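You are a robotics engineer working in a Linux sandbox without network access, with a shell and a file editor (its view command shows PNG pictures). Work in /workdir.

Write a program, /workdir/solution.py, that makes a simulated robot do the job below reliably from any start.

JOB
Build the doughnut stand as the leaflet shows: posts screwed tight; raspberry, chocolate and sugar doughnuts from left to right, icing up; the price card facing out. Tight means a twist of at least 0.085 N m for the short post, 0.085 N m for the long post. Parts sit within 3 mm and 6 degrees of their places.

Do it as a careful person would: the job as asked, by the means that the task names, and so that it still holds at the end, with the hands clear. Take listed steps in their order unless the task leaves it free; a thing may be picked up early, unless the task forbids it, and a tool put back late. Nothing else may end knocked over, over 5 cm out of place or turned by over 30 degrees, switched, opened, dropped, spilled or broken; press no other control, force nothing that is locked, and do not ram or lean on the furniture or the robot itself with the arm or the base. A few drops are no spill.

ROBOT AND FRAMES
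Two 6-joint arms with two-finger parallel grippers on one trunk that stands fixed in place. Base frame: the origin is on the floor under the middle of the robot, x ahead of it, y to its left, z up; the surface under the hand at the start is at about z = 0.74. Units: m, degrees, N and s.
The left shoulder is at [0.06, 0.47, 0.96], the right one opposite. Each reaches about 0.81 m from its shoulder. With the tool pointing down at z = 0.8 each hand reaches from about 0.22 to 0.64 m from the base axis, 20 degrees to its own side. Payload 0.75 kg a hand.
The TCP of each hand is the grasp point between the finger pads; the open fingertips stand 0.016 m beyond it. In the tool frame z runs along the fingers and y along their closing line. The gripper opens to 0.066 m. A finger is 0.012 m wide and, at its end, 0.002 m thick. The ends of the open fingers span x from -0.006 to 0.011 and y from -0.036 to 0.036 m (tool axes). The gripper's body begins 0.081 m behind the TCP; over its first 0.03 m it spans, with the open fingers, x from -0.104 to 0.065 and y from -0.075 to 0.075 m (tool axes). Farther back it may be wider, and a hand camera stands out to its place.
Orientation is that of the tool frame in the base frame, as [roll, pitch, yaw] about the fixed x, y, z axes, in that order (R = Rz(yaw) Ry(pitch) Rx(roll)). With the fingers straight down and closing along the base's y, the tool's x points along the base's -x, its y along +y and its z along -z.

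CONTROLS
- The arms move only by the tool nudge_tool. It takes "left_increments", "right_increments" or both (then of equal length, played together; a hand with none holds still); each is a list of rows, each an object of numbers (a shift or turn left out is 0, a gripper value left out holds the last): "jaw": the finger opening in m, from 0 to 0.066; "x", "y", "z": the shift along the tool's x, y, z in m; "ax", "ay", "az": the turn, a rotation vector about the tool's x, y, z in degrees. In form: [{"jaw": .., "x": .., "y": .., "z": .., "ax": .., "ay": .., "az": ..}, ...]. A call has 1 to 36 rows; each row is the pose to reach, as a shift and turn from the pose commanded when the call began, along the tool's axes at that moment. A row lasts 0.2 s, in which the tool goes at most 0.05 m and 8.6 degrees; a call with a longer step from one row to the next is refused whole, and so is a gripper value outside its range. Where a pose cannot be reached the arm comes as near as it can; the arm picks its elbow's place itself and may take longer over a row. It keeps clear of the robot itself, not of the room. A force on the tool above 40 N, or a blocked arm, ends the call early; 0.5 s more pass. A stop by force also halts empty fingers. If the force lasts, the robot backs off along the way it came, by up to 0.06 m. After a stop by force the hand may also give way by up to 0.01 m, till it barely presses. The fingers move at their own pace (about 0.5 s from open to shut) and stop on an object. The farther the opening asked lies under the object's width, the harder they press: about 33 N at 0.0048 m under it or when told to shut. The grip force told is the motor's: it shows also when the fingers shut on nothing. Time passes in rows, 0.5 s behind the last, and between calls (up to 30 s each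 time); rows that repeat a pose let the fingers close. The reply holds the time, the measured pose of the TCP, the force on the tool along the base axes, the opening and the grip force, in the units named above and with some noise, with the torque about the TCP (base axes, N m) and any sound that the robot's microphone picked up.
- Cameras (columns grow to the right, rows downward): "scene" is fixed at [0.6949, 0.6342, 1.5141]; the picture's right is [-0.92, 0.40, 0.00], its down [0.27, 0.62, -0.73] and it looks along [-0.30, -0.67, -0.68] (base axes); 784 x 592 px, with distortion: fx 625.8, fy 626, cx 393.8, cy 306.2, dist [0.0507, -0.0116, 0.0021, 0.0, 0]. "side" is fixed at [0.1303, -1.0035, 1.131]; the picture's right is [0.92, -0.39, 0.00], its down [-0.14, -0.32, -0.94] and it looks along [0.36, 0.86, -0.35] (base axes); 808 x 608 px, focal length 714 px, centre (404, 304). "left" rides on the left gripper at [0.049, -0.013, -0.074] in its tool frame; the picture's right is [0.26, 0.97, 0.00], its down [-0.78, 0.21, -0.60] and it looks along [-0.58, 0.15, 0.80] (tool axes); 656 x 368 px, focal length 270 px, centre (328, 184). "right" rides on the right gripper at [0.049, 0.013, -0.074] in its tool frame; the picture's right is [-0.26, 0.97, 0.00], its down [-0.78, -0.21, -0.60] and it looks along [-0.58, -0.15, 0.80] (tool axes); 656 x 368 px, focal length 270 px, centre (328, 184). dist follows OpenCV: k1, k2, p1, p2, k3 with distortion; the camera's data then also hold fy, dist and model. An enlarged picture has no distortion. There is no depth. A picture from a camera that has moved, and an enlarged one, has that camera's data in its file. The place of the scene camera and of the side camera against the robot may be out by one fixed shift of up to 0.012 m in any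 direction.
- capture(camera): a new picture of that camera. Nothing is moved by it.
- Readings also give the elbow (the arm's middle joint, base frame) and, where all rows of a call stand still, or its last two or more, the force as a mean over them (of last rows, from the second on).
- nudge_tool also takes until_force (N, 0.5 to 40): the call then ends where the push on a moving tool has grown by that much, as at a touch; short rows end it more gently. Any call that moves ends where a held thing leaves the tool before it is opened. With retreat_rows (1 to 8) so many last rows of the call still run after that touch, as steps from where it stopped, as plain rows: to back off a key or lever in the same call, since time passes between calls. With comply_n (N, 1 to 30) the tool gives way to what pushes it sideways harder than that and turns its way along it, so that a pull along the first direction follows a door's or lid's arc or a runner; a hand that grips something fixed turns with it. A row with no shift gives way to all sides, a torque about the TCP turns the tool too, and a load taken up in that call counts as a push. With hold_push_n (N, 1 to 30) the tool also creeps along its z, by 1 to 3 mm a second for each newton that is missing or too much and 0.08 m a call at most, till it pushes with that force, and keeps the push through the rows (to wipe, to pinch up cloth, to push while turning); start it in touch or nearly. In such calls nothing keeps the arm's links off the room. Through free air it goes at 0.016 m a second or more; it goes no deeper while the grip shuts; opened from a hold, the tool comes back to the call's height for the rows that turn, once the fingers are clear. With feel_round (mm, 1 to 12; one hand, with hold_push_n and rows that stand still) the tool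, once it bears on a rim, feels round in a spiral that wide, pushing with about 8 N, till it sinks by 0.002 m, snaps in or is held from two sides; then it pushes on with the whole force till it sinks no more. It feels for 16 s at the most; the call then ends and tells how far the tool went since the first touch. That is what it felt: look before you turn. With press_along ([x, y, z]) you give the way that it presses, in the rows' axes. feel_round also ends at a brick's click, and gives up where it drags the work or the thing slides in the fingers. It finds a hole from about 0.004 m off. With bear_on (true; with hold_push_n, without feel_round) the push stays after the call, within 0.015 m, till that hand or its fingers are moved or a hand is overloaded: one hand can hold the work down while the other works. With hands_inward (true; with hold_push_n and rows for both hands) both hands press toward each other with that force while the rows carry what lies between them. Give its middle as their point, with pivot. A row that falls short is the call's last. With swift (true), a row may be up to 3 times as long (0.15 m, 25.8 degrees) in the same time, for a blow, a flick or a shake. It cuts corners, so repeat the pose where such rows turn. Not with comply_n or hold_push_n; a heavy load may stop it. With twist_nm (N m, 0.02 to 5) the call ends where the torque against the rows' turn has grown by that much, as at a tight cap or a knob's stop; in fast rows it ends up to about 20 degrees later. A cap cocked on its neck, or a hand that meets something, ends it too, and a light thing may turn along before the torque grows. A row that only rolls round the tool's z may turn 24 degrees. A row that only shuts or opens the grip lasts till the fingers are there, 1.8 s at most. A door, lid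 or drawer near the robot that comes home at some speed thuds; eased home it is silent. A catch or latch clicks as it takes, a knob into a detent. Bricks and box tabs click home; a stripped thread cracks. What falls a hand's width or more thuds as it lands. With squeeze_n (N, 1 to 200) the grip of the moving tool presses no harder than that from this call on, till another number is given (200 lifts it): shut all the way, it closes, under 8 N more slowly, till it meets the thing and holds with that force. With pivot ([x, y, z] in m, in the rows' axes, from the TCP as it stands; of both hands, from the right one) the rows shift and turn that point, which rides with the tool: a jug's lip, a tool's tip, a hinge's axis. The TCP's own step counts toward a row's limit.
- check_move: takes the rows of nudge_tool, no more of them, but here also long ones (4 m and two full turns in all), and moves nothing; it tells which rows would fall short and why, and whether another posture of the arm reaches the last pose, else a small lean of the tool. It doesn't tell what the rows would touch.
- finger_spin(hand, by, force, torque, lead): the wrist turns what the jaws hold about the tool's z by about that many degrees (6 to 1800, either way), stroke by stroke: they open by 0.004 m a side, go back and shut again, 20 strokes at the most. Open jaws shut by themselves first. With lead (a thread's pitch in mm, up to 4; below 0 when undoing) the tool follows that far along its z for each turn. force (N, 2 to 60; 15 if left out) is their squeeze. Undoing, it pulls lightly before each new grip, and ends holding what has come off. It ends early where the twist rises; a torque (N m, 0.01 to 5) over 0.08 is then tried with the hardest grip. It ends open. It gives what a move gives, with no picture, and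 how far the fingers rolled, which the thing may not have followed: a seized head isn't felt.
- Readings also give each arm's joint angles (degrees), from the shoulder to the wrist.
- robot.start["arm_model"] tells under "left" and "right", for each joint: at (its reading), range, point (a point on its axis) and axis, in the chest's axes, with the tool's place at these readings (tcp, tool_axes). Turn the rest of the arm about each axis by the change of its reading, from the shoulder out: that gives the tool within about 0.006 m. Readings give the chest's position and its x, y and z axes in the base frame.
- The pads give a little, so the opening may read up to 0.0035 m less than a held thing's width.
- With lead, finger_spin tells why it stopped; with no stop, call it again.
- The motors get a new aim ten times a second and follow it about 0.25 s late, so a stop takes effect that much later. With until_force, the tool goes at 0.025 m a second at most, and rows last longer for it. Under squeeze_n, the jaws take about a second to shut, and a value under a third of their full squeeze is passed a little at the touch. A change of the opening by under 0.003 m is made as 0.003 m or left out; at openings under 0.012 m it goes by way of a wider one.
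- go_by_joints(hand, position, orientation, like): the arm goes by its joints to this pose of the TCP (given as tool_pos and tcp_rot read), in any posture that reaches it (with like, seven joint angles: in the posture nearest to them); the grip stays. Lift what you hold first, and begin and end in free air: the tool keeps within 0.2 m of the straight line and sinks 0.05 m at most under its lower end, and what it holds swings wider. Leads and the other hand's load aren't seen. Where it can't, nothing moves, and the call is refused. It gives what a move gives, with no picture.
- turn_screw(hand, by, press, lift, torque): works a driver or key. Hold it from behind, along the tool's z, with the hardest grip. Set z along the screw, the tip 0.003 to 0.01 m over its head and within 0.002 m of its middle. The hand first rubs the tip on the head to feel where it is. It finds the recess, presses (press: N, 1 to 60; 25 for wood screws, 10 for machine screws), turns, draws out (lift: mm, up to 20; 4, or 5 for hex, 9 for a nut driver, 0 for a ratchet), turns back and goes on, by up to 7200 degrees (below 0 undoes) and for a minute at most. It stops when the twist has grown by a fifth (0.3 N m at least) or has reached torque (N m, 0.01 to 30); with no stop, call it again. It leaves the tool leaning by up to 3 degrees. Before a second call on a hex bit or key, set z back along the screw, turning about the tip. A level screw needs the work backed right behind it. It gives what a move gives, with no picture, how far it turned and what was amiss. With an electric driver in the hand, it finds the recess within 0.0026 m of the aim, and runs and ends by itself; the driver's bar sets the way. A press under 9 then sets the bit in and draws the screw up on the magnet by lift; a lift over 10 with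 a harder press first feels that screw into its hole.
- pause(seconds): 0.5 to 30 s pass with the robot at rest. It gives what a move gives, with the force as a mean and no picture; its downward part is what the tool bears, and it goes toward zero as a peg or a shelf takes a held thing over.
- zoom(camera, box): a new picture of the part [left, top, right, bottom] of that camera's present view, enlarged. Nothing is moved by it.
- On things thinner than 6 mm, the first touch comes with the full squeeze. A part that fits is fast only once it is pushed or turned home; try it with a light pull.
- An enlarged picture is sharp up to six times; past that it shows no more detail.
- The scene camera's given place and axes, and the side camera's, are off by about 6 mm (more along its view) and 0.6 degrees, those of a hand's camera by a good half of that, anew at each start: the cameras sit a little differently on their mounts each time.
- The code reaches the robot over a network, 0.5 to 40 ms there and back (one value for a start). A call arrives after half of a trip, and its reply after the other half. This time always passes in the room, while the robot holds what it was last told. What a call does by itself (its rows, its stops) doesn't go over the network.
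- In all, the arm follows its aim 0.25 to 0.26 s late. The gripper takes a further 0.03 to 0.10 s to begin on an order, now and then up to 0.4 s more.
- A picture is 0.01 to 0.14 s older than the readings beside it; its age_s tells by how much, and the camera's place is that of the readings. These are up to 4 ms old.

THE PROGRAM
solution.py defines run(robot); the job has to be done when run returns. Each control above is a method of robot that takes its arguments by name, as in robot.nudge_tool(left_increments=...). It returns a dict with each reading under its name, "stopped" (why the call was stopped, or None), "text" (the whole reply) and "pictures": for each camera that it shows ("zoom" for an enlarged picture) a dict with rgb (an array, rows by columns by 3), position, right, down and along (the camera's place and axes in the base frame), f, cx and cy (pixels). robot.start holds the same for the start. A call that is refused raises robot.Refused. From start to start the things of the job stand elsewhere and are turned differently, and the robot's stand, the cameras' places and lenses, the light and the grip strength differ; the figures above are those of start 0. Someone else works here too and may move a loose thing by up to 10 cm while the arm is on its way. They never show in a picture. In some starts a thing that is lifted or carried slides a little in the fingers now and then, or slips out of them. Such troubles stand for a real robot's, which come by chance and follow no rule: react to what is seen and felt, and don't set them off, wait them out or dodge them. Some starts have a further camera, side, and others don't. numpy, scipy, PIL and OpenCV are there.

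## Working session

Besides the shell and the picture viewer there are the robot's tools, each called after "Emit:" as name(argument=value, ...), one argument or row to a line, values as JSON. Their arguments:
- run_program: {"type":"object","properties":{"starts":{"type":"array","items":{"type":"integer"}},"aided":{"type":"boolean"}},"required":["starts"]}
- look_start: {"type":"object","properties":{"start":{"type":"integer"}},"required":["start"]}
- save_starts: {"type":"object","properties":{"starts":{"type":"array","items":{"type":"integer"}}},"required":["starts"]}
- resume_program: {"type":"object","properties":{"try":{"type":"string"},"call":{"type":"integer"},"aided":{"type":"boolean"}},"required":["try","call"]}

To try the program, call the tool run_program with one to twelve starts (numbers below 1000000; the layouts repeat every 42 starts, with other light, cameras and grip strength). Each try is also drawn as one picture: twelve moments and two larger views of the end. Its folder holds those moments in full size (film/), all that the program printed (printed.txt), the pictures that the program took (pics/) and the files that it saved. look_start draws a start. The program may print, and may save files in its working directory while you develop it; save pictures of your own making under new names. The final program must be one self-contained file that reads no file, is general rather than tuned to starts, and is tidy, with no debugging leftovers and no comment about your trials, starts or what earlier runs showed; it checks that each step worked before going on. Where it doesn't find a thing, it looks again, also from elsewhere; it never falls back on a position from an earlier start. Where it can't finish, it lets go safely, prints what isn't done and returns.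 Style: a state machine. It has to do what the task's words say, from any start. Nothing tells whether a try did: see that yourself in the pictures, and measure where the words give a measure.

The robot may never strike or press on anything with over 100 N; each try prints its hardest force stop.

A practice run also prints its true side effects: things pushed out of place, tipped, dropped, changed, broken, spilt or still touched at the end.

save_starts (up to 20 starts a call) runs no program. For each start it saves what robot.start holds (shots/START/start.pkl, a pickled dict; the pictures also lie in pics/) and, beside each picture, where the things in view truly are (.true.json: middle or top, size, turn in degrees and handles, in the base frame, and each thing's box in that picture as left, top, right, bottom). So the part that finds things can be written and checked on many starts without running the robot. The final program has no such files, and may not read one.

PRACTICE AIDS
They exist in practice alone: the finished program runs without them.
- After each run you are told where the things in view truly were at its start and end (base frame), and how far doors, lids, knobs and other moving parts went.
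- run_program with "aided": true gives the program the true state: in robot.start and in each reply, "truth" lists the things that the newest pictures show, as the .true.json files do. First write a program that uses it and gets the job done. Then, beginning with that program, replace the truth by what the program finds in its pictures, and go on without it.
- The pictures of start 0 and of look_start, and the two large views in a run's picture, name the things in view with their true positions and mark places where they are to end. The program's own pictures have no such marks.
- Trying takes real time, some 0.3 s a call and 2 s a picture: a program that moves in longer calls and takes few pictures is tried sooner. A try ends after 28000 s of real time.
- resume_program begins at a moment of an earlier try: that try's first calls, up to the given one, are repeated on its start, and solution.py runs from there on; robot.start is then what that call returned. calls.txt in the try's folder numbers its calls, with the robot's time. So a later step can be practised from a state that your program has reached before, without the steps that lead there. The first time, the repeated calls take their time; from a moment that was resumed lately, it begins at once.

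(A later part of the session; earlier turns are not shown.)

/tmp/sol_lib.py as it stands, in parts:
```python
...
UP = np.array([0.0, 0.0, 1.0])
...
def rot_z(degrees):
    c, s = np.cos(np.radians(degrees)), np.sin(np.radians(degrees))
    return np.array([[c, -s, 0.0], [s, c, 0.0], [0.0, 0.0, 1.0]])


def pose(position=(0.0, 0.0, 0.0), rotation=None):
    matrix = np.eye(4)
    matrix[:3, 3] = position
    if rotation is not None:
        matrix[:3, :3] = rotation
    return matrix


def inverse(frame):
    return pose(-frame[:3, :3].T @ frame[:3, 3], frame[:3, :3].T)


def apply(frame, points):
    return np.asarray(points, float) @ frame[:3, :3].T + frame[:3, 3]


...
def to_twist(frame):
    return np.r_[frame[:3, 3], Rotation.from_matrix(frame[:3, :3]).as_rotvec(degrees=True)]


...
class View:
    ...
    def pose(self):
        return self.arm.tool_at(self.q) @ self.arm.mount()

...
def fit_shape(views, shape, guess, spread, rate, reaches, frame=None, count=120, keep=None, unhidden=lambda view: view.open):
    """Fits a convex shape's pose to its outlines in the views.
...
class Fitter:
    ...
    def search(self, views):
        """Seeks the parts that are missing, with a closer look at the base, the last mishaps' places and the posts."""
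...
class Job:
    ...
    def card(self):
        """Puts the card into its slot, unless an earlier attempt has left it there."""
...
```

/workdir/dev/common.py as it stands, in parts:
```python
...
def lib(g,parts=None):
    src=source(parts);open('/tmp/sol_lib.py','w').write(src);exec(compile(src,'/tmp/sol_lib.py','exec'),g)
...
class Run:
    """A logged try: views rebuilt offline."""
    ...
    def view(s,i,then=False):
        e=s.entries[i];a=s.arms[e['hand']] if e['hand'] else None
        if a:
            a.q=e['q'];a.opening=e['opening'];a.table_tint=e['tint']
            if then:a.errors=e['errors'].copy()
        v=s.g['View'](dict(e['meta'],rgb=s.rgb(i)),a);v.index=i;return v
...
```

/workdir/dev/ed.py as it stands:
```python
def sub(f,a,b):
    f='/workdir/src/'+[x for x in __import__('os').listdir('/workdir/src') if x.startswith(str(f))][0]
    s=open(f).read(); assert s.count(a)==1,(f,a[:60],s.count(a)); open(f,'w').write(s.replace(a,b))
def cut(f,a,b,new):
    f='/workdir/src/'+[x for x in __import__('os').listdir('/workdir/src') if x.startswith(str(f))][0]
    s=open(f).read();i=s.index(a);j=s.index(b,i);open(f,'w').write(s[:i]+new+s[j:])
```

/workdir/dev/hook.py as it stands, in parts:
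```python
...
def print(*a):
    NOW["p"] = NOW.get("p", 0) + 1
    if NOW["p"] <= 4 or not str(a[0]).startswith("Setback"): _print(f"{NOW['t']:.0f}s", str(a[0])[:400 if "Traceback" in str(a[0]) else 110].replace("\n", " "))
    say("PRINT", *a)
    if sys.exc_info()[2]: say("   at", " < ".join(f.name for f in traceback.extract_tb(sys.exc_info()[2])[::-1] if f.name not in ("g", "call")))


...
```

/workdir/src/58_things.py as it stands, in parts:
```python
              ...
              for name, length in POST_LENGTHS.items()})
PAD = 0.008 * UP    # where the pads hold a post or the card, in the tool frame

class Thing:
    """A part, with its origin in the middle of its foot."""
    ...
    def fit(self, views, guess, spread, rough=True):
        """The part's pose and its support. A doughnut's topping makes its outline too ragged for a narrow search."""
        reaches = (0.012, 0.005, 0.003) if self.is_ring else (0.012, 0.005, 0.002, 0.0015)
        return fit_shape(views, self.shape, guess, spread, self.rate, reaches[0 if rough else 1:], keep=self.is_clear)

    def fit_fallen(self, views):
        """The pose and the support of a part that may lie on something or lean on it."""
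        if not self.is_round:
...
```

```bash
cd /workdir; cat src/80_machine.py; cat src/40_view.py
```

```text
# ---------------------------------------------------------------- the state machine
class State(Enum):
    SURVEY = auto()
    TIDY = auto()
    PLACE_BASE = auto()
    DISCS = auto()
    POSTS = auto()
    DOUGHNUTS = auto()
    CENTRE = auto()
    CARD = auto()
    INSPECT = auto()
    RECOVER = auto()
    DONE = auto()


MOST_STEPS, MOST_SETBACKS = 200, 10
RING_TOLERANCES = (0.0017, 0.0017, 0.0019, 0.0022, np.inf)     # for one attempt after the other
SURVEY_SHIFTS = ((0.0, 0.0), (0.04, 0.05), (-0.04, -0.05), (0.04, -0.05), (-0.04, 0.05))


class Job:
    """Each state does one step of the leaflet and gives the state that follows."""

    def __init__(self, robot):
        self.robot, self.fitter = robot, Fitter(robot)
        self.bench, self.stand = self.fitter.bench, self.fitter.stand
        self.surveys, self.card_tried = 0, False
        self.due = None     # the part that was last taken in order to be fitted
        self.states = {State.SURVEY: self.survey, State.TIDY: self.tidy, State.PLACE_BASE: self.place_base,
                       State.DISCS: self.discs, State.POSTS: self.posts, State.DOUGHNUTS: self.doughnuts,
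                       State.CENTRE: self.centre, State.CARD: self.card, State.INSPECT: self.inspect,
                       State.RECOVER: self.recover}

    def work(self):
        state, setbacks = State.SURVEY, 0
        for _ in range(MOST_STEPS):
            try:
                state = self.states[state]()
            except (Setback, self.robot.Refused) as setback:
                print(f"Setback in {state.name}: {setback}")
                state, setbacks = State.RECOVER, setbacks + 1
            if state is State.DONE or setbacks > MOST_SETBACKS:
                break
        self.finish()

    def next_step(self):
        built = self.bench.built
        if self.fitter.thing is None and any(not thing.setbacks for thing in self.bench.strays()):
            return State.TIDY
        if not any(built) and out_of_reach(planar(self.stand.pose[:3, 3]), planar(self.stand.pose[:3, 0]), self.bench) > 0:
            return State.PLACE_BASE
        if not all(built):
            return State.DISCS
        if not all(self.bench.twists):
            return State.POSTS
        if self.bench.unchecked is not None and self.fitter.thing is None:
            return State.CENTRE
        if any(self.bench.wanted(flavour) > 0 for flavour in FLAVOURS):
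            return State.DOUGHNUTS
        return State.INSPECT if self.bench.card_in_slot else State.CARD

    def fetch(self, kind, local, hover):
        """Works towards having a part in the hand that can fit it; tells whether that is now so."""
        fitter, bench = self.fitter, self.bench
        if fitter.thing is not None:
            return True
        things, target = bench.loose(kind), self.stand.pose @ pose(local)
        if not things:
            raise Setback(f"no {kind} is in sight")

        def fitting(caution):
            return cheapest((cost, (arm, thing, rotation)) for arm in fitter.arms for thing in things
                            for cost, rotation in [plan_fitting(arm, bench, thing, target, hover, caution)])

        (cost, choice), receiver, ferry = fitting(1.0), nearest_arm(fitter.arms, target[:3, 3]), None
        if choice is None:
            ferry = plan_detour(fitter.arms, bench, things, receiver)
            if ferry is None and (choice := fitting(0.3)[1]) is None:
                raise Setback(f"no {kind} can be brought to the stand")
        elif (things[0].is_round and not choice[1].moves
              and cost > best_fitting(receiver, bench, things[0], target, hover) + 4.0):
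            ferry = cheapest((cost, (thing, *plan)) for thing in things if not thing.moves
                             for cost, plan in [plan_ferry(fitter.arms, bench, thing, receiver)] if plan)[1]
        if ferry is None:
            self.due = choice[1]
            return fitter.pick(*choice)
        fitter.ferry(*ferry)
        return False

    def survey(self):
        self.surveys += 1
        self.fitter.survey(SURVEY_SHIFTS[(self.surveys - 1) % len(SURVEY_SHIFTS)])
        return self.next_step()

    def tidy(self):
        """Sets a part that has fallen back on the table, the right way up; one that no hand can take is left for later."""
        fitter, thing = self.fitter, next(thing for thing in self.bench.strays() if not thing.setbacks)
        grip = cheapest((cost, (arm, thing, rotation)) for arm in fitter.arms if thing.kind == OVERTURNED
                        for cost, rotation in [plan_pick(arm, self.bench, thing, *fitting_tilts(thing))])[1]
        if grip is not None:
            if fitter.pick(*grip):
                fitter.tip_over()
                return State.SURVEY
        elif ferry := plan_detour(fitter.arms, self.bench, [thing], nearest_arm(fitter.arms, self.stand.pose[:3, 3])):
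            fitter.ferry(*ferry)
        else:
            thing.setbacks += 1
        return self.next_step()

    def place_base(self):
        arm, grip, shift, in_the_way, lane = plan_drag(self.fitter.arms, self.bench)
        if not in_the_way:
            self.fitter.drag(arm, grip, shift)
            return self.next_step()
        thing = in_the_way[0]
        plan = plan_ferry(self.fitter.arms, self.bench, thing, nearest_arm(self.fitter.arms, lane[-1]), lane)[1]
        if plan is None:
            raise Setback(f"the {thing.kind} cannot be taken out of the base's way")
        self.fitter.ferry(thing, *plan)
        return self.next_step()

    def discs(self):
        stud = self.bench.built.index([])
        if self.fetch("disc", STUDS[stud], STUD_HEIGHT + 0.02):
            self.fitter.fit_disc(stud)
        return self.next_step()

    def posts(self):
        stud = next(stud for stud in (1, 0, 2) if not self.bench.twists[stud])
        if len(self.bench.built[stud]) > 1:
            self.fitter.tighten(stud)
        elif self.fetch(POSTS[stud], STUDS[stud] + THREAD_START * UP, 0.024):
            self.fitter.stand_post(stud)
        return self.next_step()

    def doughnuts(self):
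        stud = next(stud for stud in range(3) if self.bench.wanted(FLAVOURS[stud]) > 0)
        local, over = self.fitter.ring_seat(stud)
        if self.fetch(FLAVOURS[stud], local, over + 0.015):
            self.bench.unchecked = stud
            self.fitter.thread_ring(stud)
        return self.next_step()

    def centre(self):
        """Looks at the doughnut that went on last, and shifts it till it lies round its post's middle."""
        fitter, stud = self.fitter, self.bench.unchecked
        for tolerance in RING_TOLERANCES:
            ring = fitter.read_stack(stud)
            if ring is None or ring.kind == FLAVOURS[stud] and flat_distance(ring.place, STUDS[stud]) <= tolerance:
                break
            middle = STUDS[stud] + ring.place[2] * UP
            base = fitter.retake_ring(stud, ring)
            if ring.kind != FLAVOURS[stud]:
                raise Setback(f"a wrong doughnut has got on to the {FLAVOURS[stud]} post")
            if base is None:
                break
            fitter.lay_ring(stud, apply(base, middle))
        self.bench.unchecked = None
        return self.next_step()

    def card(self):
        """Puts the card into its slot, unless an earlier attempt has left it there."""
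        if self.card_tried and self.fitter.thing is None:
            self.fitter.check_card()
        if not self.bench.card_in_slot and self.fetch("card", SLOT, CARD_HOVER):
            self.card_tried = True
            self.fitter.insert_card()
        return self.next_step()

    def inspect(self):
        """Checks that the card sits home and that each stack is still whole and true."""
        fitter, bench = self.fitter, self.bench
        fitter.find_base(self.stand.pose)
        fitter.check_card()
        if not bench.card_in_slot:
            return self.next_step()
        for stud in range(3):
            ring = fitter.read_stack(stud)
            if bench.unchecked is not None:
                return State.SURVEY
            before, bench.offsets[stud] = bench.offsets[stud], flat_distance(ring.place, STUDS[stud])
            if before <= 0.0024 < bench.offsets[stud]:
                bench.unchecked = stud
                return State.CENTRE
        bench.inspected = True
        return State.DONE

    def recover(self):
        fitter, arm = self.fitter, self.fitter.arm
        arm.take_reading(self.robot.pause(seconds=1.0))
        if fitter.thing is not None and fitter.is_gripping(fitter.thing):
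            fitter.back_off(UP, 0.12)
            fitter.thing.setbacks += 1
            if fitter.thing.setbacks % 2:
                fitter.find_base(self.stand.pose)
            if fitter.thing is not self.due or fitter.thing.setbacks % 2 == 0 and fitter.thing.kind != "card":
                fitter.put_aside()
            return self.next_step()
        fitter.note_mishap()
        fitter.hold(None, None)
        arm.grip(max(arm.jaw, arm.opening + 0.012 if arm.opening < 0.05 else WIDE_OPEN))
        fitter.back_off(-arm.tool[:3, 2], 0.04)
        return State.SURVEY

    def finish(self):
        """Sets down what is still held, takes the hands away, and tells what is not done."""
        fitter = self.fitter
        for step in (fitter.free_hand, *(lambda arm=arm: fitter.park(arm) for arm in fitter.arms)):
            try:
                step()
            except (Setback, self.robot.Refused) as setback:
                print(f"Setback at the end: {setback}")
        print("\n".join(f"Not done: {fault}." for fault in self.faults()) or "The doughnut stand is built.")

    def faults(self):
        bench = self.bench
        for stud, flavour in enumerate(FLAVOURS):
            if not bench.built[stud]:
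                yield f"the {flavour} place has no disc"
            if not bench.twists[stud]:
                yield f"the {flavour} place has no tight post"
            elif bench.twists[stud] < TIGHT:
                yield f"the post of the {flavour} place was felt to hold only {bench.twists[stud]} N m"
            if bench.wanted(flavour) > 0:
                yield f"{bench.wanted(flavour)} {flavour} doughnuts are not on their post"
            if bench.offsets[stud] > 0.003:
                yield f"the top {flavour} doughnut lies off its post's middle"
        if not bench.card_in_slot:
            yield "the price card is not in its slot"
        if not bench.inspected:
            yield "the last inspection"


def run(robot):
    Job(robot).work()
# ---------------------------------------------------------------- pictures
TABLE_TINT = np.array([-0.16, -0.08])   # log(red / green) and log(blue / green) of the table in white light


def picture_pose(picture):
    u, _, v = np.linalg.svd(np.array([picture["right"], picture["down"], picture["along"]], float).T)
    return pose(picture["position"], u @ v)


def ramp(values, zero, one):
    return np.clip((values - zero) / (one - zero), 0.0, 1.0)


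class View:
    """A picture of a hand's camera, with that camera's pose and colour ratings for each pixel."""

    def __init__(self, picture, arm):
        self.rgb = np.asarray(picture["rgb"])
        self.focal = picture["f"]
        self.centre = np.array([picture["cx"], picture["cy"]]) - 0.5
        self.arm, self.q, self.opening = arm, arm.q.copy(), arm.opening
        self.smooth = cv2.GaussianBlur(self.rgb.astype(np.float32), (0, 0), 0.8)
        self.open = self.beside_fingers()
        self.red, self.blue, self.light = self.balance()

    @property
    def pose(self):
        return self.arm.tool_at(self.q) @ self.arm.mount()

    def project(self, points, camera=None):
        local = apply(inverse(self.pose if camera is None else camera), points)
        return local[..., :2] / np.maximum(local[..., 2:], 1e-3) * self.focal + self.centre

    def sample(self, image, pixels):
        pixels = np.clip(pixels, -1e4, 1e4).astype(np.float32)
        return cv2.remap(image, pixels[..., 0], pixels[..., 1], cv2.INTER_LINEAR)

    def merit(self):
        """How well each pixel shows the table: near, steep and unhidden counts most."""
        rows, columns = np.indices(self.open.shape, np.float32)
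        across, down = (columns - self.centre[0]) / self.focal, (rows - self.centre[1]) / self.focal
        x, y, z, height = self.pose[2]
        steep = np.maximum(-(x * across + y * down + z) / np.sqrt(across ** 2 + down ** 2 + 1), 0.01)
        return (self.open * ramp(steep, 0.35, 0.9) / ((height - TABLE) / steep + 0.1) ** 2).astype(np.float32)

    def beside(self, shapes, camera=None):
        """The pixels that none of these convex shapes covers."""
        mask = np.ones(self.rgb.shape[:2], np.uint8)
        for shape in shapes:
            cv2.fillConvexPoly(mask, cv2.convexHull(np.clip(self.project(shape, camera), -2e4, 2e4).astype(np.int32)), 0)
        return mask

    def beside_fingers(self):
        mask = self.beside([finger_section(near, side, self.opening) + finger_section(far, side, self.opening)
                            for side in (-1, 1) for near, far in zip(FINGER, FINGER[1:])], self.arm.mount())
        margin = int(self.focal * (0.015 if self.arm.errors.any() else 0.06))
        return cv2.erode(mask, np.ones((2 * margin + 1,) * 2, np.uint8)).astype(np.float32)

    def balance(self):
        """The pixels' red and blue tint and their lightness, without the colour cast that the table shows.

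        What is overexposed stays white.
        """
        logs = np.log(self.smooth + 4.0)
        tint = np.stack([logs[..., 0] - logs[..., 1], logs[..., 2] - logs[..., 1]], -1)
        greenish = ((tint.sum(-1) < -0.13) & (np.abs(tint[..., 0] - tint[..., 1] + 0.05) < 0.33) & (tint[..., 0] < 0.04)
                    & (self.smooth[..., 1] > 60) & (self.open > 0))
        known = self.arm.table_tint
        if greenish.mean() > (0.25 if known is not None else 0.02):
            known = np.r_[np.median(tint[greenish], axis=0), np.median(self.smooth[..., 1][greenish])]
        elif known is None:
            known = np.r_[TABLE_TINT, 130.0]
        self.arm.table_tint = known
        cast = np.insert(known[:2] - TABLE_TINT, 1, 0.0).astype(np.float32)
        red, green, blue = np.moveaxis(np.minimum(logs - cast, np.log(np.float32(259)) - cast.max()), -1, 0)
        return red - green, blue - green, self.smooth[..., 1] / np.float32(known[2])

    # ---- ratings from 0 to 1 for each pixel
    @property
    def warmth(self):
        return self.red - self.blue

    @property
    def table(self):
        warmth = self.warmth
        return (ramp(self.red + self.blue, -0.09, -0.15) * ramp(warmth, 0.14, 0.08) * ramp(warmth, -0.38, -0.30)
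                * ramp(self.light, 0.25, 0.35))

    @property
    def tray(self):
        return ramp(self.warmth, -0.33, -0.43) * ramp(self.light, 0.15, 0.25)

    @property
    def ground(self):
        return np.maximum(self.table, self.tray)

    @property
    def white(self):
        return (ramp(np.abs(self.red + self.blue), 0.14, 0.09) * ramp(np.abs(self.warmth), 0.2, 0.13)
                * ramp(self.light, 0.6, 0.8))

    @property
    def plain(self):
        return np.maximum(self.ground, self.white)

    @property
    def warm(self):
        return ramp(self.warmth, 0.10, 0.18) * ramp(self.red, -0.04, 0.01)

    @property
    def brass(self):
        return ramp(self.blue, -0.65, -0.85) * ramp(self.red + 0.4 * self.blue, 0.05, -0.05)

    @property
    def dark(self):
        return ramp(self.light, 0.72, 0.55) * (1 - self.ground) * ramp(self.warmth, 0.25, 0.15)

    @property
    def crimson(self):
        return (ramp(self.red, 0.2, 0.4) * ramp(self.blue + 0.15 * self.red, -0.12, 0.0)
                * ramp(self.red + np.log(self.light + 0.01), -0.3, 0.0))


def outline(view, camera, shape, count):
    """Points on the outline of a convex shape, their pixels and the outward normals there."""
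    pixels = view.project(shape, camera)
    hull = cv2.convexHull(pixels.astype(np.float32), returnPoints=False)[:, 0]
    after = np.roll(hull, -1)
    edges = pixels[after] - pixels[hull]
    lengths = np.linalg.norm(edges, axis=1) + 1e-9
    ends = np.cumsum(lengths)
    stations = (np.arange(count) + 0.5) / count * ends[-1]
    index = np.searchsorted(ends, stations)
    part = (1 - (ends[index] - stations) / lengths[index])[:, None]
    points = shape[hull[index]] * (1 - part) + shape[after[index]] * part
    normals = edges[index][:, ::-1] * (1, -1) / lengths[index, None]
    placed = view.project(points, camera)
    outward = np.sign(np.sum(normals * (placed - pixels[hull].mean(0)), axis=1))
    return points, placed, normals * outward[:, None]


def find_edges(view, pixels, normals, reach, inside, outside):
    """Seeks along each normal the step from inside to outside; gives its pixel and whether it is there."""
    band = int(np.clip(view.focal / 45, 6, 14))
    steps = np.arange(-reach - band - 2, reach + band + 2.1, 0.5)
    lines = pixels[:, None] + steps[None, :, None] * normals[:, None]
    within = ndimage.uniform_filter1d(view.sample(inside, lines), band, axis=1)
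    without = ndimage.uniform_filter1d(view.sample(outside, lines), band, axis=1)
    shift = band // 2 + 2
    score = np.roll(within, shift, axis=1) * np.roll(without, -shift, axis=1)
    slope = np.linalg.norm(np.gradient(view.sample(view.smooth, lines), axis=1), axis=2)
    slope *= view.sample(view.open, lines) > 0.99
    rating = ramp(score, 0.3, 0.7) * slope * (np.abs(steps) <= reach) * (1 - 0.3 * np.abs(steps) / reach)
    best = np.clip(rating.argmax(1), 1, len(steps) - 2)
    each = np.arange(len(pixels))
    before, peak, after = (slope[each, best + k] for k in (-1, 0, 1))
    fine = np.clip(0.5 * (before - after) / np.minimum(before - 2 * peak + after, -1e-3), -1, 1)
    return pixels + (steps[best] + 0.5 * fine)[:, None] * normals, rating[each, best] > 1.0


def fit_shape(views, shape, guess, spread, rate, reaches, frame=None, count=120, keep=None, unhidden=lambda view: view.open):
    """Fits a convex shape's pose to its outlines in the views.

    spread: how far the pose may leave the guess, along and about its own axes (m, degrees).
    rate: gives a view's ratings of the inside and the outside. reaches: search widths (m), wide to narrow.
    frame: gives a view's camera pose in the frame of the fit; the base frame if left out.
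    keep, unhidden: tell which points of the shape, and which pixels of a view, are to be used.
    Returns the pose and the share of the outline in view that agrees with it.
    """
    spread, state, support = np.asarray(spread, float), np.zeros(6), 0.0
    sights = [(view, view.pose if frame is None else frame(view), unhidden(view), rate(view)) for view in views]
    for reach in reaches:
        placed, found, in_view = guess @ from_twist(state * spread), [], 0
        for view, camera, usable, (inside, outside) in sights:
            points, pixels, normals = outline(view, inverse(placed) @ camera, shape, count)
            pixel_size = np.linalg.norm(apply(placed, points.mean(0)) - camera[:3, 3]) / view.focal
            hits, good = find_edges(view, pixels, normals, np.clip(reach / pixel_size, 2, 150), inside, outside)
            wanted = view.sample(usable, pixels[None])[0] > 0.99
            if keep is not None:
                wanted &= keep(points)
            good &= wanted
            in_view += wanted.sum()
            found.append((view, camera, points[good], hits[good], normals[good] * pixel_size))
        if sum(len(entry[2]) for entry in found) < 10:
            return guess, 0.0
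        noise = max(reach / 6, 0.0003)

        def misses(x):
            moved = guess @ from_twist(x * spread)
            return np.concatenate([np.sum((view.project(apply(moved, points), camera) - hits) * scale, axis=1)
                                   for view, camera, points, hits, scale in found])

        def residuals(x):
            scaled = misses(x) / noise
            return np.r_[np.sign(scaled) * np.sqrt(np.log1p(scaled ** 2)), x]

        state = least_squares(residuals, state, method="lm", diff_step=None, max_nfev=120).x
        support = np.sum(np.abs(misses(state)) < max(reach / 2, 0.0008)) / max(in_view, count / 3)
    return guess @ from_twist(state * spread), support
```

```bash
cd /workdir/dev; cat > t131.py <<'EOF'
from common import *
lib(globals())
import time
data=[]
for d in sorted(glob.glob('/workdir/runs/057*'))+['/workdir/runs/053_start49']:
    r=Run(d,globals())
    fits=[n for n in r.notes if n['what']=='fit' and n['thing']=='card'][:1]
    for n in fits:
        vs=[r.view(i) for i in n['views']]
        k=[j for j,e in enumerate(r.log) if e['kind']=='view' and e['index']==n['views'][0]][0]
        t=[x for x in r.log[k-1]['truth'] if x['name']=='price card'][0]
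        true=pose(np.r_[t['centre'][:2],0.752],rot_z(t['yaw']));card=Thing('card',true)
        if true[:3,0]@n['guess'][:3,0]<0:true=true@pose(rotation=rot_z(180))
        E=lambda P:np.r_[apply(inverse(true)@P,0.038*UP)*1e3-(0,0,38),to_twist(inverse(true)@P)[3:]]
        print(d[-11:],'guess',E(n['guess']),len(vs))
        for sh in((0,0),(6,5),(-6,-5),(9,-3),(-3,9)):
            g=n['guess']@pose((sh[0]/1e3,sh[1]/1e3,0))
            t0=time.time()
            res=[card.fit(vs,g@pose((x/1e3,y/1e3,0)),n['spread'],True) for x,y in ((0,0),(7,0),(-7,0),(0,7),(0,-7))]
            f,s=max(res,key=lambda r:r[1])
            print('   ',sh,E(f),[round(r[1],2) for r in res],round(time.time()-t0,1))
EOF
python3 t131.py
```

```text
057_start61 guess [1.68 3.19 0.   0.   0.   8.  ] 3
    (0, 0) [ 1.22  2.58 -0.92  0.82  0.73  0.4 ] [np.float64(0.87), np.float64(0.86), np.float64(0.86), np.float64(0.86), np.float64(0.88)] 0.3
    (6, 5) [ 1.22  2.59 -0.97  0.71  0.73  0.4 ] [np.float64(0.86), np.float64(0.63), np.float64(0.86), np.float64(0.85), np.float64(0.85)] 0.3
    (-6, -5) [ 1.23  2.56 -0.9   0.77  0.75  0.41] [np.float64(0.87), np.float64(0.86), np.float64(0.86), np.float64(0.87), np.float64(0.86)] 0.3
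    (9, -3) [ 1.22  2.58 -0.95  0.7   0.74  0.4 ] [np.float64(0.63), np.float64(0.55), np.float64(0.86), np.float64(0.62), np.float64(0.55)] 0.3
    (-3, 9) [ 1.23  2.57 -0.95  0.63  0.76  0.42] [np.float64(0.86), np.float64(0.85), np.float64(0.86), np.float64(0.1), np.float64(0.87)] 0.3
057_start62 guess [ 1.2  -4.31  0.    0.    0.    3.  ] 3
    (0, 0) [ 1.74 -1.72 -0.61  3.32  1.1   0.48] [np.float64(0.78), np.float64(0.77), np.float64(0.77), np.float64(0.76), np.float64(0.46)] 0.3
    (6, 5) [ 1.75 -1.8  -0.62  2.6   0.9   0.35] [np.float64(0.8), np.float64(0.67), np.float64(0.77), np.float64(0.76), np.float64(0.22)] 0.3
    (-6, -5) [ 1.71 -1.75 -0.59  3.13  0.97  0.38] [np.float64(0.47), np.float64(0.47), np.float64(0.25), np.float64(0.79), np.float64(0.36)] 0.4
    (9, -3) [ 1.72 -1.73 -0.56  3.38  1.01  0.43] [np.float64(0.76), np.float64(0.15), np.float64(0.22), np.float64(0.67), np.float64(0.32)] 0.4
    (-3, 9) [ 1.69 -1.65 -0.65  3.72  1.1   0.46] [np.float64(0.77), np.float64(0.77), np.float64(0.78), np.float64(0.76), np.float64(0.78)] 0.3
057_start65 guess [-3.13 -0.46  0.    0.    0.    4.  ] 3
    (0, 0) [-3.35 -1.72 -2.01  1.62  0.34  0.3 ] [np.float64(0.87), np.float64(0.88), np.float64(0.87), np.float64(0.88), np.float64(0.41)] 0.2
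    (6, 5) [-3.34 -1.71 -1.98  1.89  0.29  0.25] [np.float64(0.87), np.float64(0.62), np.float64(0.87), np.float64(0.85), np.float64(0.88)] 0.3
    (-6, -5) [-3.31 -1.66 -2.02  1.98  0.36  0.3 ] [np.float64(0.88), np.float64(0.87), np.float64(0.67), np.float64(0.88), np.float64(0.41)] 0.2
    (9, -3) [-3.34 -1.7  -1.99  1.89  0.27  0.24] [np.float64(0.88), np.float64(0.56), np.float64(0.88), np.float64(0.61), np.float64(0.34)] 0.2
    (-3, 9) [-3.36 -1.69 -2.01  1.86  0.38  0.31] [np.float64(0.89), np.float64(0.88), np.float64(0.87), np.float64(0.22), np.float64(0.86)] 0.2
057_start66 guess [ 0.52  2.17  0.    0.    0.   -1.  ] 3
    (0, 0) [ 1.51  1.38 -1.31 -1.07  0.18 -0.7 ] [np.float64(0.89), np.float64(0.91), np.float64(0.9), np.float64(0.89), np.float64(0.9)] 0.4
    (6, 5) [ 1.52  1.34 -1.3  -1.36  0.18 -0.72] [np.float64(0.89), np.float64(0.68), np.float64(0.88), np.float64(0.89), np.float64(0.91)] 0.3
    (-6, -5) [ 1.51  1.35 -1.3  -1.31  0.19 -0.69] [np.float64(0.89), np.float64(0.91), np.float64(0.14), np.float64(0.89), np.float64(0.46)] 0.4
    (9, -3) [ 1.53  1.32 -1.29 -1.54  0.07 -0.75] [np.float64(0.7), np.float64(0.64), np.float64(0.89), np.float64(0.69), np.float64(0.76)] 0.3
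    (-3, 9) [ 1.49  1.4  -1.31 -0.9   0.17 -0.71] [np.float64(0.9), np.float64(0.89), np.float64(0.71), np.float64(0.18), np.float64(0.91)] 0.2
057_start67 guess [-1.28  9.97  0.    0.    0.   -1.  ] 3
    (0, 0) [-2.18 10.58 -1.4  -0.26 -0.2  -1.27] [np.float64(0.94), np.float64(0.96), np.float64(0.96), np.float64(0.96), np.float64(0.95)] 0.3
    (6, 5) [-2.15 10.57 -1.41 -0.37 -0.16 -1.25] [np.float64(0.97), np.float64(0.67), np.float64(0.96), np.float64(0.94), np.float64(0.98)] 0.3
    (-6, -5) [-2.17 10.58 -1.41 -0.29 -0.18 -1.26] [np.float64(0.97), np.float64(0.96), np.float64(0.25), np.float64(0.95), np.float64(0.45)] 0.3
    (9, -3) [-2.19 10.59 -1.4  -0.2  -0.18 -1.27] [np.float64(0.7), np.float64(0.65), np.float64(0.95), np.float64(0.66), np.float64(0.75)] 0.3
    (-3, 9) [-2.17 10.56 -1.39 -0.34 -0.14 -1.24] [np.float64(0.95), np.float64(0.95), np.float64(0.94), np.float64(0.39), np.float64(0.97)] 0.3
057_start68 guess [-6.72 -2.62  0.    0.    0.    3.  ] 3
    (0, 0) [-8.43  0.02 -1.9   1.39  0.16  0.84] [np.float64(0.81), np.float64(0.81), np.float64(0.81), np.float64(0.8), np.float64(0.41)] 0.3
    (6, 5) [-8.41  0.01 -1.85  1.56  0.22  0.89] [np.float64(0.82), np.float64(0.52), np.float64(0.81), np.float64(0.81), np.float64(0.26)] 0.3
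    (-6, -5) [-8.41  0.03 -1.86  1.63  0.23  0.88] [np.float64(0.4), np.float64(0.43), np.float64(0.41), np.float64(0.81), np.float64(0.4)] 0.3
    (9, -3) [ 0.98  0.47 -1.78  4.61  0.22  0.98] [np.float64(0.25), np.float64(0.16), np.float64(0.41), np.float64(0.55), np.float64(0.32)] 0.4
    (-3, 9) [-8.4   0.   -1.86  1.45  0.23  0.9 ] [np.float64(0.82), np.float64(0.8), np.float64(0.81), np.float64(0.79), np.float64(0.8)] 0.3
057_start69 guess [3.05 2.95 0.   0.   0.   1.  ] 3
    (0, 0) [ 3.46  1.57  0.48  3.26  0.39 -0.35] [np.float64(0.89), np.float64(0.89), np.float64(0.9), np.float64(0.9), np.float64(0.63)] 0.5
    (6, 5) [ 3.41  1.59  0.48  3.41  0.37 -0.38] [np.float64(0.89), np.float64(0.59), np.float64(0.89), np.float64(0.86), np.float64(0.87)] 0.3
    (-6, -5) [ 3.43  1.58  0.47  3.32  0.37 -0.36] [np.float64(0.89), np.float64(0.87), np.float64(0.56), np.float64(0.89), np.float64(0.62)] 0.4
    (9, -3) [ 3.43  1.55  0.48  3.15  0.4  -0.36] [np.float64(0.87), np.float64(0.51), np.float64(0.86), np.float64(0.89), np.float64(0.89)] 0.3
    (-3, 9) [ 3.43  1.55  0.49  3.23  0.4  -0.36] [np.float64(0.9), np.float64(0.87), np.float64(0.9), np.float64(0.89), np.float64(0.89)] 0.3
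057_start71 guess [ 4.97 -7.77  0.    0.    0.    2.  ] 3
    (0, 0) [ 1.08 -4.76 -0.1   2.22 -0.17  0.42] [np.float64(0.28), np.float64(0.3), np.float64(0.85), np.float64(0.85), np.float64(0.3)] 0.4
    (6, 5) [ 1.12 -4.76 -0.08  2.33 -0.13  0.46] [np.float64(0.58), np.float64(0.51), np.float64(0.86), np.float64(0.84), np.float64(0.29)] 0.3
    (-6, -5) [ 1.09 -4.77 -0.13  2.03 -0.21  0.42] [np.float64(0.45), np.float64(0.3), np.float64(0.44), np.float64(0.85), np.float64(0.37)] 0.4
    (9, -3) [ 19.8  -13.78  -1.21   0.31   0.02   0.57] [np.float64(0.15), np.float64(0.15), np.float64(0.28), np.float64(0.29), np.float64(0.31)] 0.4
    (-3, 9) [ 1.13 -4.76 -0.11  2.23 -0.16  0.45] [np.float64(0.84), np.float64(0.85), np.float64(0.84), np.float64(0.84), np.float64(0.84)] 0.3
053_start49 guess [ 2.93 10.36  0.    0.    0.    4.  ] 3
    (0, 0) [ 2.38  7.75 -0.77  2.89  0.33  0.08] [np.float64(0.94), np.float64(0.92), np.float64(0.94), np.float64(0.94), np.float64(0.92)] 0.3
    (6, 5) [ 2.35  7.76 -0.73  3.07  0.27  0.06] [np.float64(0.67), np.float64(0.68), np.float64(0.94), np.float64(0.93), np.float64(0.93)] 0.3
    (-6, -5) [ 2.33  7.72 -0.74  2.79  0.32  0.09] [np.float64(0.92), np.float64(0.91), np.float64(0.93), np.float64(0.93), np.float64(0.94)] 0.3
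    (9, -3) [ 2.41  7.63 -0.74  2.2   0.31  0.09] [np.float64(0.68), np.float64(0.63), np.float64(0.94), np.float64(0.67), np.float64(0.45)] 0.3
    (-3, 9) [ 2.39  7.74 -0.75  2.9   0.42  0.12] [np.float64(0.94), np.float64(0.93), np.float64(0.93), 0.0, np.float64(0.93)] 0.2
```

```bash
cd /workdir; F='veins\|   fit\|   held \|== call\|press\|picked\|find_base\|roll\|play\|hauled\|outlines'; grep -v "$F" runs/057_start66/trace.txt | grep -n "stack\|CENTRE\|INSPECT\|ring\|lay" | head -70
```

```text
29:982s c694 v85 thread_ring 0
30:1000s c705 v87    stack 0 1 raspberry [-0.9 -1. ] true [-0.2 -1. ]
32:1018s c717 v90 thread_ring 0
33:1036s c729 v92    stack 0 2 raspberry [-0.8 -0.7] true [-1.2 -1. ]
35:1051s c740 v95 thread_ring 0
36:1066s c751 v97    stack 0 3 raspberry [0.7 0.7] true [0.8 0. ]
38:1085s c761 v100 thread_ring 1
39:1108s c776 v102    stack 1 1 chocolate [1.  1.2] true [1.9 2.8]
41:1128s c788 v105 thread_ring 1
42:1146s c798 v107    stack 1 2 chocolate [-0.3  0.9] true [ 0.9 -0.2]
44:1167s c808 v110 thread_ring 1
45:1187s c820 v112    stack 1 3 chocolate [-0.2  0.2] true [-0.1  0.8]
47:1206s c832 v115 thread_ring 1
48:1226s c844 v117    stack 1 4 chocolate [-0.8 -0.3] true [-0.1 -0.2]
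53:1285s c876 v124 thread_ring 2
54:1302s c887 v126    stack 2 1 sugar [1.  0.2] true [0.5 0.6]
59:1363s c921 v133 thread_ring 2
60:1380s c933 v135    stack 2 2 sugar [-0.5  0.9] true [-1.5  0.6]
65:1440s c965 v142 thread_ring 2
66:1453s c974 v144    stack 2 3 sugar [0.2 0.2] true [-0.5  0.6]
71:1530s c1037 v155    stack 0 3 raspberry [1.  0.8] true [0.8 0. ]
72:1534s c1039 v156    stack 1 4 chocolate [-0.9 -0.4] true [-0.1 -0.2]
73:1538s c1041 v157    stack 2 3 sugar [0.3 0.2] true [-0.5  0.6]
```

```bash
cd /workdir/dev; cat > e.py <<'EOF'
from ed import *
sub(58,'''        reaches = (0.012, 0.005, 0.003) if self.is_ring else (0.012, 0.005, 0.002, 0.0015)
        return fit_shape(views, self.shape, guess, spread, self.rate, reaches[0 if rough else 1:], keep=self.is_clear)
''','''        reaches = (0.012, 0.005, 0.003) if self.is_ring else (0.012, 0.005, 0.002, 0.0015)
        shifts = CARD_GUESSES if rough and self.kind == "card" else CARD_GUESSES[:1]
        return max((fit_shape(views, self.shape, guess @ pose(shift), spread, self.rate, reaches[0 if rough else 1:],
                              keep=self.is_clear) for shift in shifts), key=lambda fit: fit[1])
''')
sub(58,'''PAD = 0.008 * UP    # where''','''CARD_GUESSES = 0.007 * np.array([(x, y, 0) for x in (0, 1, -1) for y in (0, 1, -1)])    # its print has false edges
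PAD = 0.008 * UP    # where''')
EOF
python3 e.py; cd /workdir; cat > dev/t132.py <<'EOF'
import glob,re,numpy as np,collections
D=collections.defaultdict(list)
for f in sorted(glob.glob('/workdir/runs/0[45]*/trace.txt')):
    if int(f.split('/')[-2][:3])<44: continue
    for l in open(f):
        m=re.search(r'stack (\d) (\d) (\w+) \[(.*?)\] true \[(.*?)\]',l)
        if m:
            a=np.array(m[4].split(),float);b=np.array(m[5].split(),float)
            if np.linalg.norm(a-b)<6: D[m[3],int(m[2])].append(np.r_[a,b,int(f.split('/')[-2][:3]),int(f.split('/')[-2].split('start')[1])])
for k in sorted(D):
    X=np.array(D[k]);e=X[:,:2]-X[:,2:4]
    slope=np.sum(X[:,:2]*X[:,2:4])/np.sum(X[:,:2]**2)
    print(k,len(X),'rms err',np.sqrt((e**2).mean(0)).round(2),'max',np.linalg.norm(e,axis=1).max().round(1),'true/meas slope',slope.round(2),'true rms',np.sqrt((X[:,2:4]**2).mean(0)).round(2))
X=np.array(D['chocolate',1]);print(X)
EOF
python3 dev/t132.py
```

```text
('chocolate', 1) 59 rms err [0.73 0.81] max 2.6 true/meas slope 1.04 true rms [1.21 1.49]
('chocolate', 2) 46 rms err [0.59 0.76] max 2.0 true/meas slope 0.75 true rms [0.86 1.04]
('chocolate', 3) 50 rms err [0.63 0.77] max 2.0 true/meas slope 0.87 true rms [0.94 1.2 ]
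('chocolate', 4) 103 rms err [0.65 1.  ] max 2.8 true/meas slope 0.84 true rms [1.01 1.32]
('raspberry', 1) 51 rms err [0.6  0.67] max 2.0 true/meas slope 0.97 true rms [0.85 1.35]
('raspberry', 2) 51 rms err [0.8  0.72] max 2.1 true/meas slope 0.82 true rms [1.09 1.08]
('raspberry', 3) 95 rms err [0.78 0.76] max 2.4 true/meas slope 0.63 true rms [0.79 0.98]
('sugar', 1) 51 rms err [0.66 0.66] max 2.0 true/meas slope 0.89 true rms [0.89 1.2 ]
('sugar', 2) 47 rms err [0.74 0.7 ] max 1.8 true/meas slope 0.85 true rms [0.93 1.02]
('sugar', 3) 84 rms err [0.58 0.69] max 2.0 true/meas slope 0.85 true rms [0.97 1.01]
[[ 4.00e-01  3.00e-01 -5.00e-01  0.00e+00  4.50e+01  1.02e+02]
 [ 9.00e-01  1.20e+00  6.00e-01  3.80e+00  4.50e+01  4.20e+01]
 [ 1.60e+00  1.00e-01  2.60e+00  1.80e+00  4.50e+01  4.20e+01]
 [ 1.30e+00 -1.80e+00  1.10e+00 -3.80e+00  4.50e+01  5.00e+01]
 [-6.00e-01  1.70e+00 -9.00e-01  1.20e+00  4.50e+01  5.00e+01]
 [ 1.60e+00 -0.00e+00  1.10e+00 -8.00e-01  4.50e+01  5.00e+01]
 [ 1.80e+00  2.00e-01  2.70e+00  1.00e-01  4.50e+01  5.60e+01]
 [ 1.00e+00  1.20e+00  7.00e-01  1.10e+00  4.50e+01  5.60e+01]
 [ 2.00e+00 -2.00e+00  9.00e-01 -2.70e+00  4.50e+01  6.00e+01]
 [-1.00e-01  5.00e-01 -1.10e+00  3.00e-01  4.50e+01  6.00e+01]
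 [ 4.00e-01  0.00e+00 -9.00e-01 -3.00e-01  4.50e+01  6.40e+01]
 [-1.00e-01  2.00e-01 -2.00e-01  0.00e+00  4.50e+01  7.00e+01]
 [ 2.20e+00 -1.70e+00  1.30e+00 -1.00e+00  4.50e+01  9.00e+01]
 [ 3.00e-01 -6.00e-01 -7.00e-01 -0.00e+00  4.50e+01  9.00e+01]
 [-4.00e-01 -1.10e+00 -1.00e+00 -1.50e+00  4.90e+01  4.20e+01]
 [ 6.00e-01  1.00e-01  2.00e-01  2.00e-01  4.90e+01  4.50e+01]
 [-1.00e-01 -2.30e+00 -1.30e+00 -1.90e+00  4.90e+01  4.60e+01]
 [ 1.00e+00  7.00e-01  7.00e-01  1.10e+00  4.90e+01  4.60e+01]
 [ 2.20e+00 -1.00e-01  2.70e+00 -1.00e-01  4.90e+01  4.80e+01]
 [ 1.10e+00  3.00e-01  7.00e-01 -1.00e-01  4.90e+01  4.80e+01]
 [ 1.00e-01  4.00e-01 -4.00e-01  0.00e+00  4.90e+01  4.90e+01]
 [-1.60e+00 -1.50e+00 -1.80e+00 -2.20e+00  4.90e+01  5.30e+01]
 [-1.00e+00 -4.00e-01 -8.00e-01 -2.00e-01  4.90e+01  5.30e+01]
 [ 1.20e+00 -1.00e-01  7.00e-01 -1.00e-01  4.90e+01  5.60e+01]
 [-0.00e+00 -9.00e-01  5.00e-01 -5.00e-01  4.90e+01  5.70e+01]
 [ 1.50e+00  2.00e+00  1.30e+00  2.00e+00  5.40e+01  4.20e+01]
 [ 0.00e+00  8.00e-01 -7.00e-01  0.00e+00  5.40e+01  4.20e+01]
 [-5.00e-01  1.70e+00 -1.50e+00  2.50e+00  5.40e+01  4.40e+01]
 [ 1.30e+00  1.30e+00  5.00e-01  1.50e+00  5.40e+01  4.40e+01]
 [ 1.30e+00  1.30e+00  5.00e-01  1.50e+00  5.40e+01  4.40e+01]
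 [ 9.00e-01  9.00e-01  5.00e-01  5.00e-01  5.40e+01  4.40e+01]
 [-0.00e+00  1.10e+00 -5.00e-01  9.00e-01  5.40e+01  4.70e+01]
 [-8.00e-01 -6.00e-01 -2.00e+00 -3.00e-01  5.40e+01  5.40e+01]
 [ 2.00e-01  1.60e+00 -5.00e-01  1.00e+00  5.40e+01  5.80e+01]
 [ 1.50e+00  8.00e-01  5.00e-01  8.00e-01  5.40e+01  5.90e+01]
 [ 4.00e-01  4.00e-01 -8.00e-01  1.00e-01  5.40e+01  7.20e+01]
 [ 7.00e-01  5.00e-01  7.00e-01  7.00e-01  5.50e+01  5.50e+01]
 [ 2.00e+00 -8.00e-01  1.50e+00 -0.00e+00  5.50e+01  8.50e+01]
 [ 1.10e+00  3.00e-01  5.00e-01  1.00e+00  5.50e+01  8.50e+01]
 [ 7.00e-01 -5.00e-01  5.00e-01 -2.00e-01  5.50e+01  8.70e+01]
 [-4.00e-01 -1.70e+00 -1.50e+00 -1.90e+00  5.50e+01  8.80e+01]
 [-3.00e-01 -3.00e-01 -5.00e-01  1.00e-01  5.50e+01  8.80e+01]
 [ 2.20e+00 -1.60e+00  1.90e+00 -2.00e+00  5.50e+01  9.10e+01]
 [-2.00e-01  2.00e-01 -1.10e+00  0.00e+00  5.50e+01  9.10e+01]
 [ 1.20e+00 -1.50e+00  1.20e+00 -2.70e+00  5.50e+01  9.30e+01]
 [ 7.00e-01  9.00e-01  1.20e+00  3.00e-01  5.50e+01  9.30e+01]
 [-4.00e-01  2.00e+00 -1.80e+00  2.40e+00  5.50e+01  9.40e+01]
 [ 5.00e-01 -7.00e-01 -8.00e-01 -6.00e-01  5.50e+01  9.40e+01]
 [ 1.90e+00 -1.10e+00  2.00e+00 -2.50e+00  5.70e+01  6.10e+01]
 [ 5.00e-01  2.00e-01 -0.00e+00 -1.50e+00  5.70e+01  6.10e+01]
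 [ 3.00e-01  4.00e-01  6.00e-01  9.00e-01  5.70e+01  6.20e+01]
 [ 1.10e+00  1.50e+00  1.50e+00  2.90e+00  5.70e+01  6.50e+01]
 [-0.00e+00  7.00e-01 -5.00e-01  1.90e+00  5.70e+01  6.50e+01]
 [ 1.00e+00  1.20e+00  1.90e+00  2.80e+00  5.70e+01  6.60e+01]
 [ 1.70e+00  1.40e+00  2.00e+00  4.00e-01  5.70e+01  6.70e+01]
 [ 8.00e-01 -3.00e-01  1.00e+00 -1.60e+00  5.70e+01  6.70e+01]
 [ 4.00e-01 -1.10e+00 -2.00e-01 -5.00e-01  5.70e+01  6.80e+01]
 [ 4.00e-01 -8.00e-01 -1.10e+00 -1.10e+00  5.70e+01  6.90e+01]
 [-7.00e-01  3.00e-01 -1.50e+00 -7.00e-01  5.70e+01  7.10e+01]]
```

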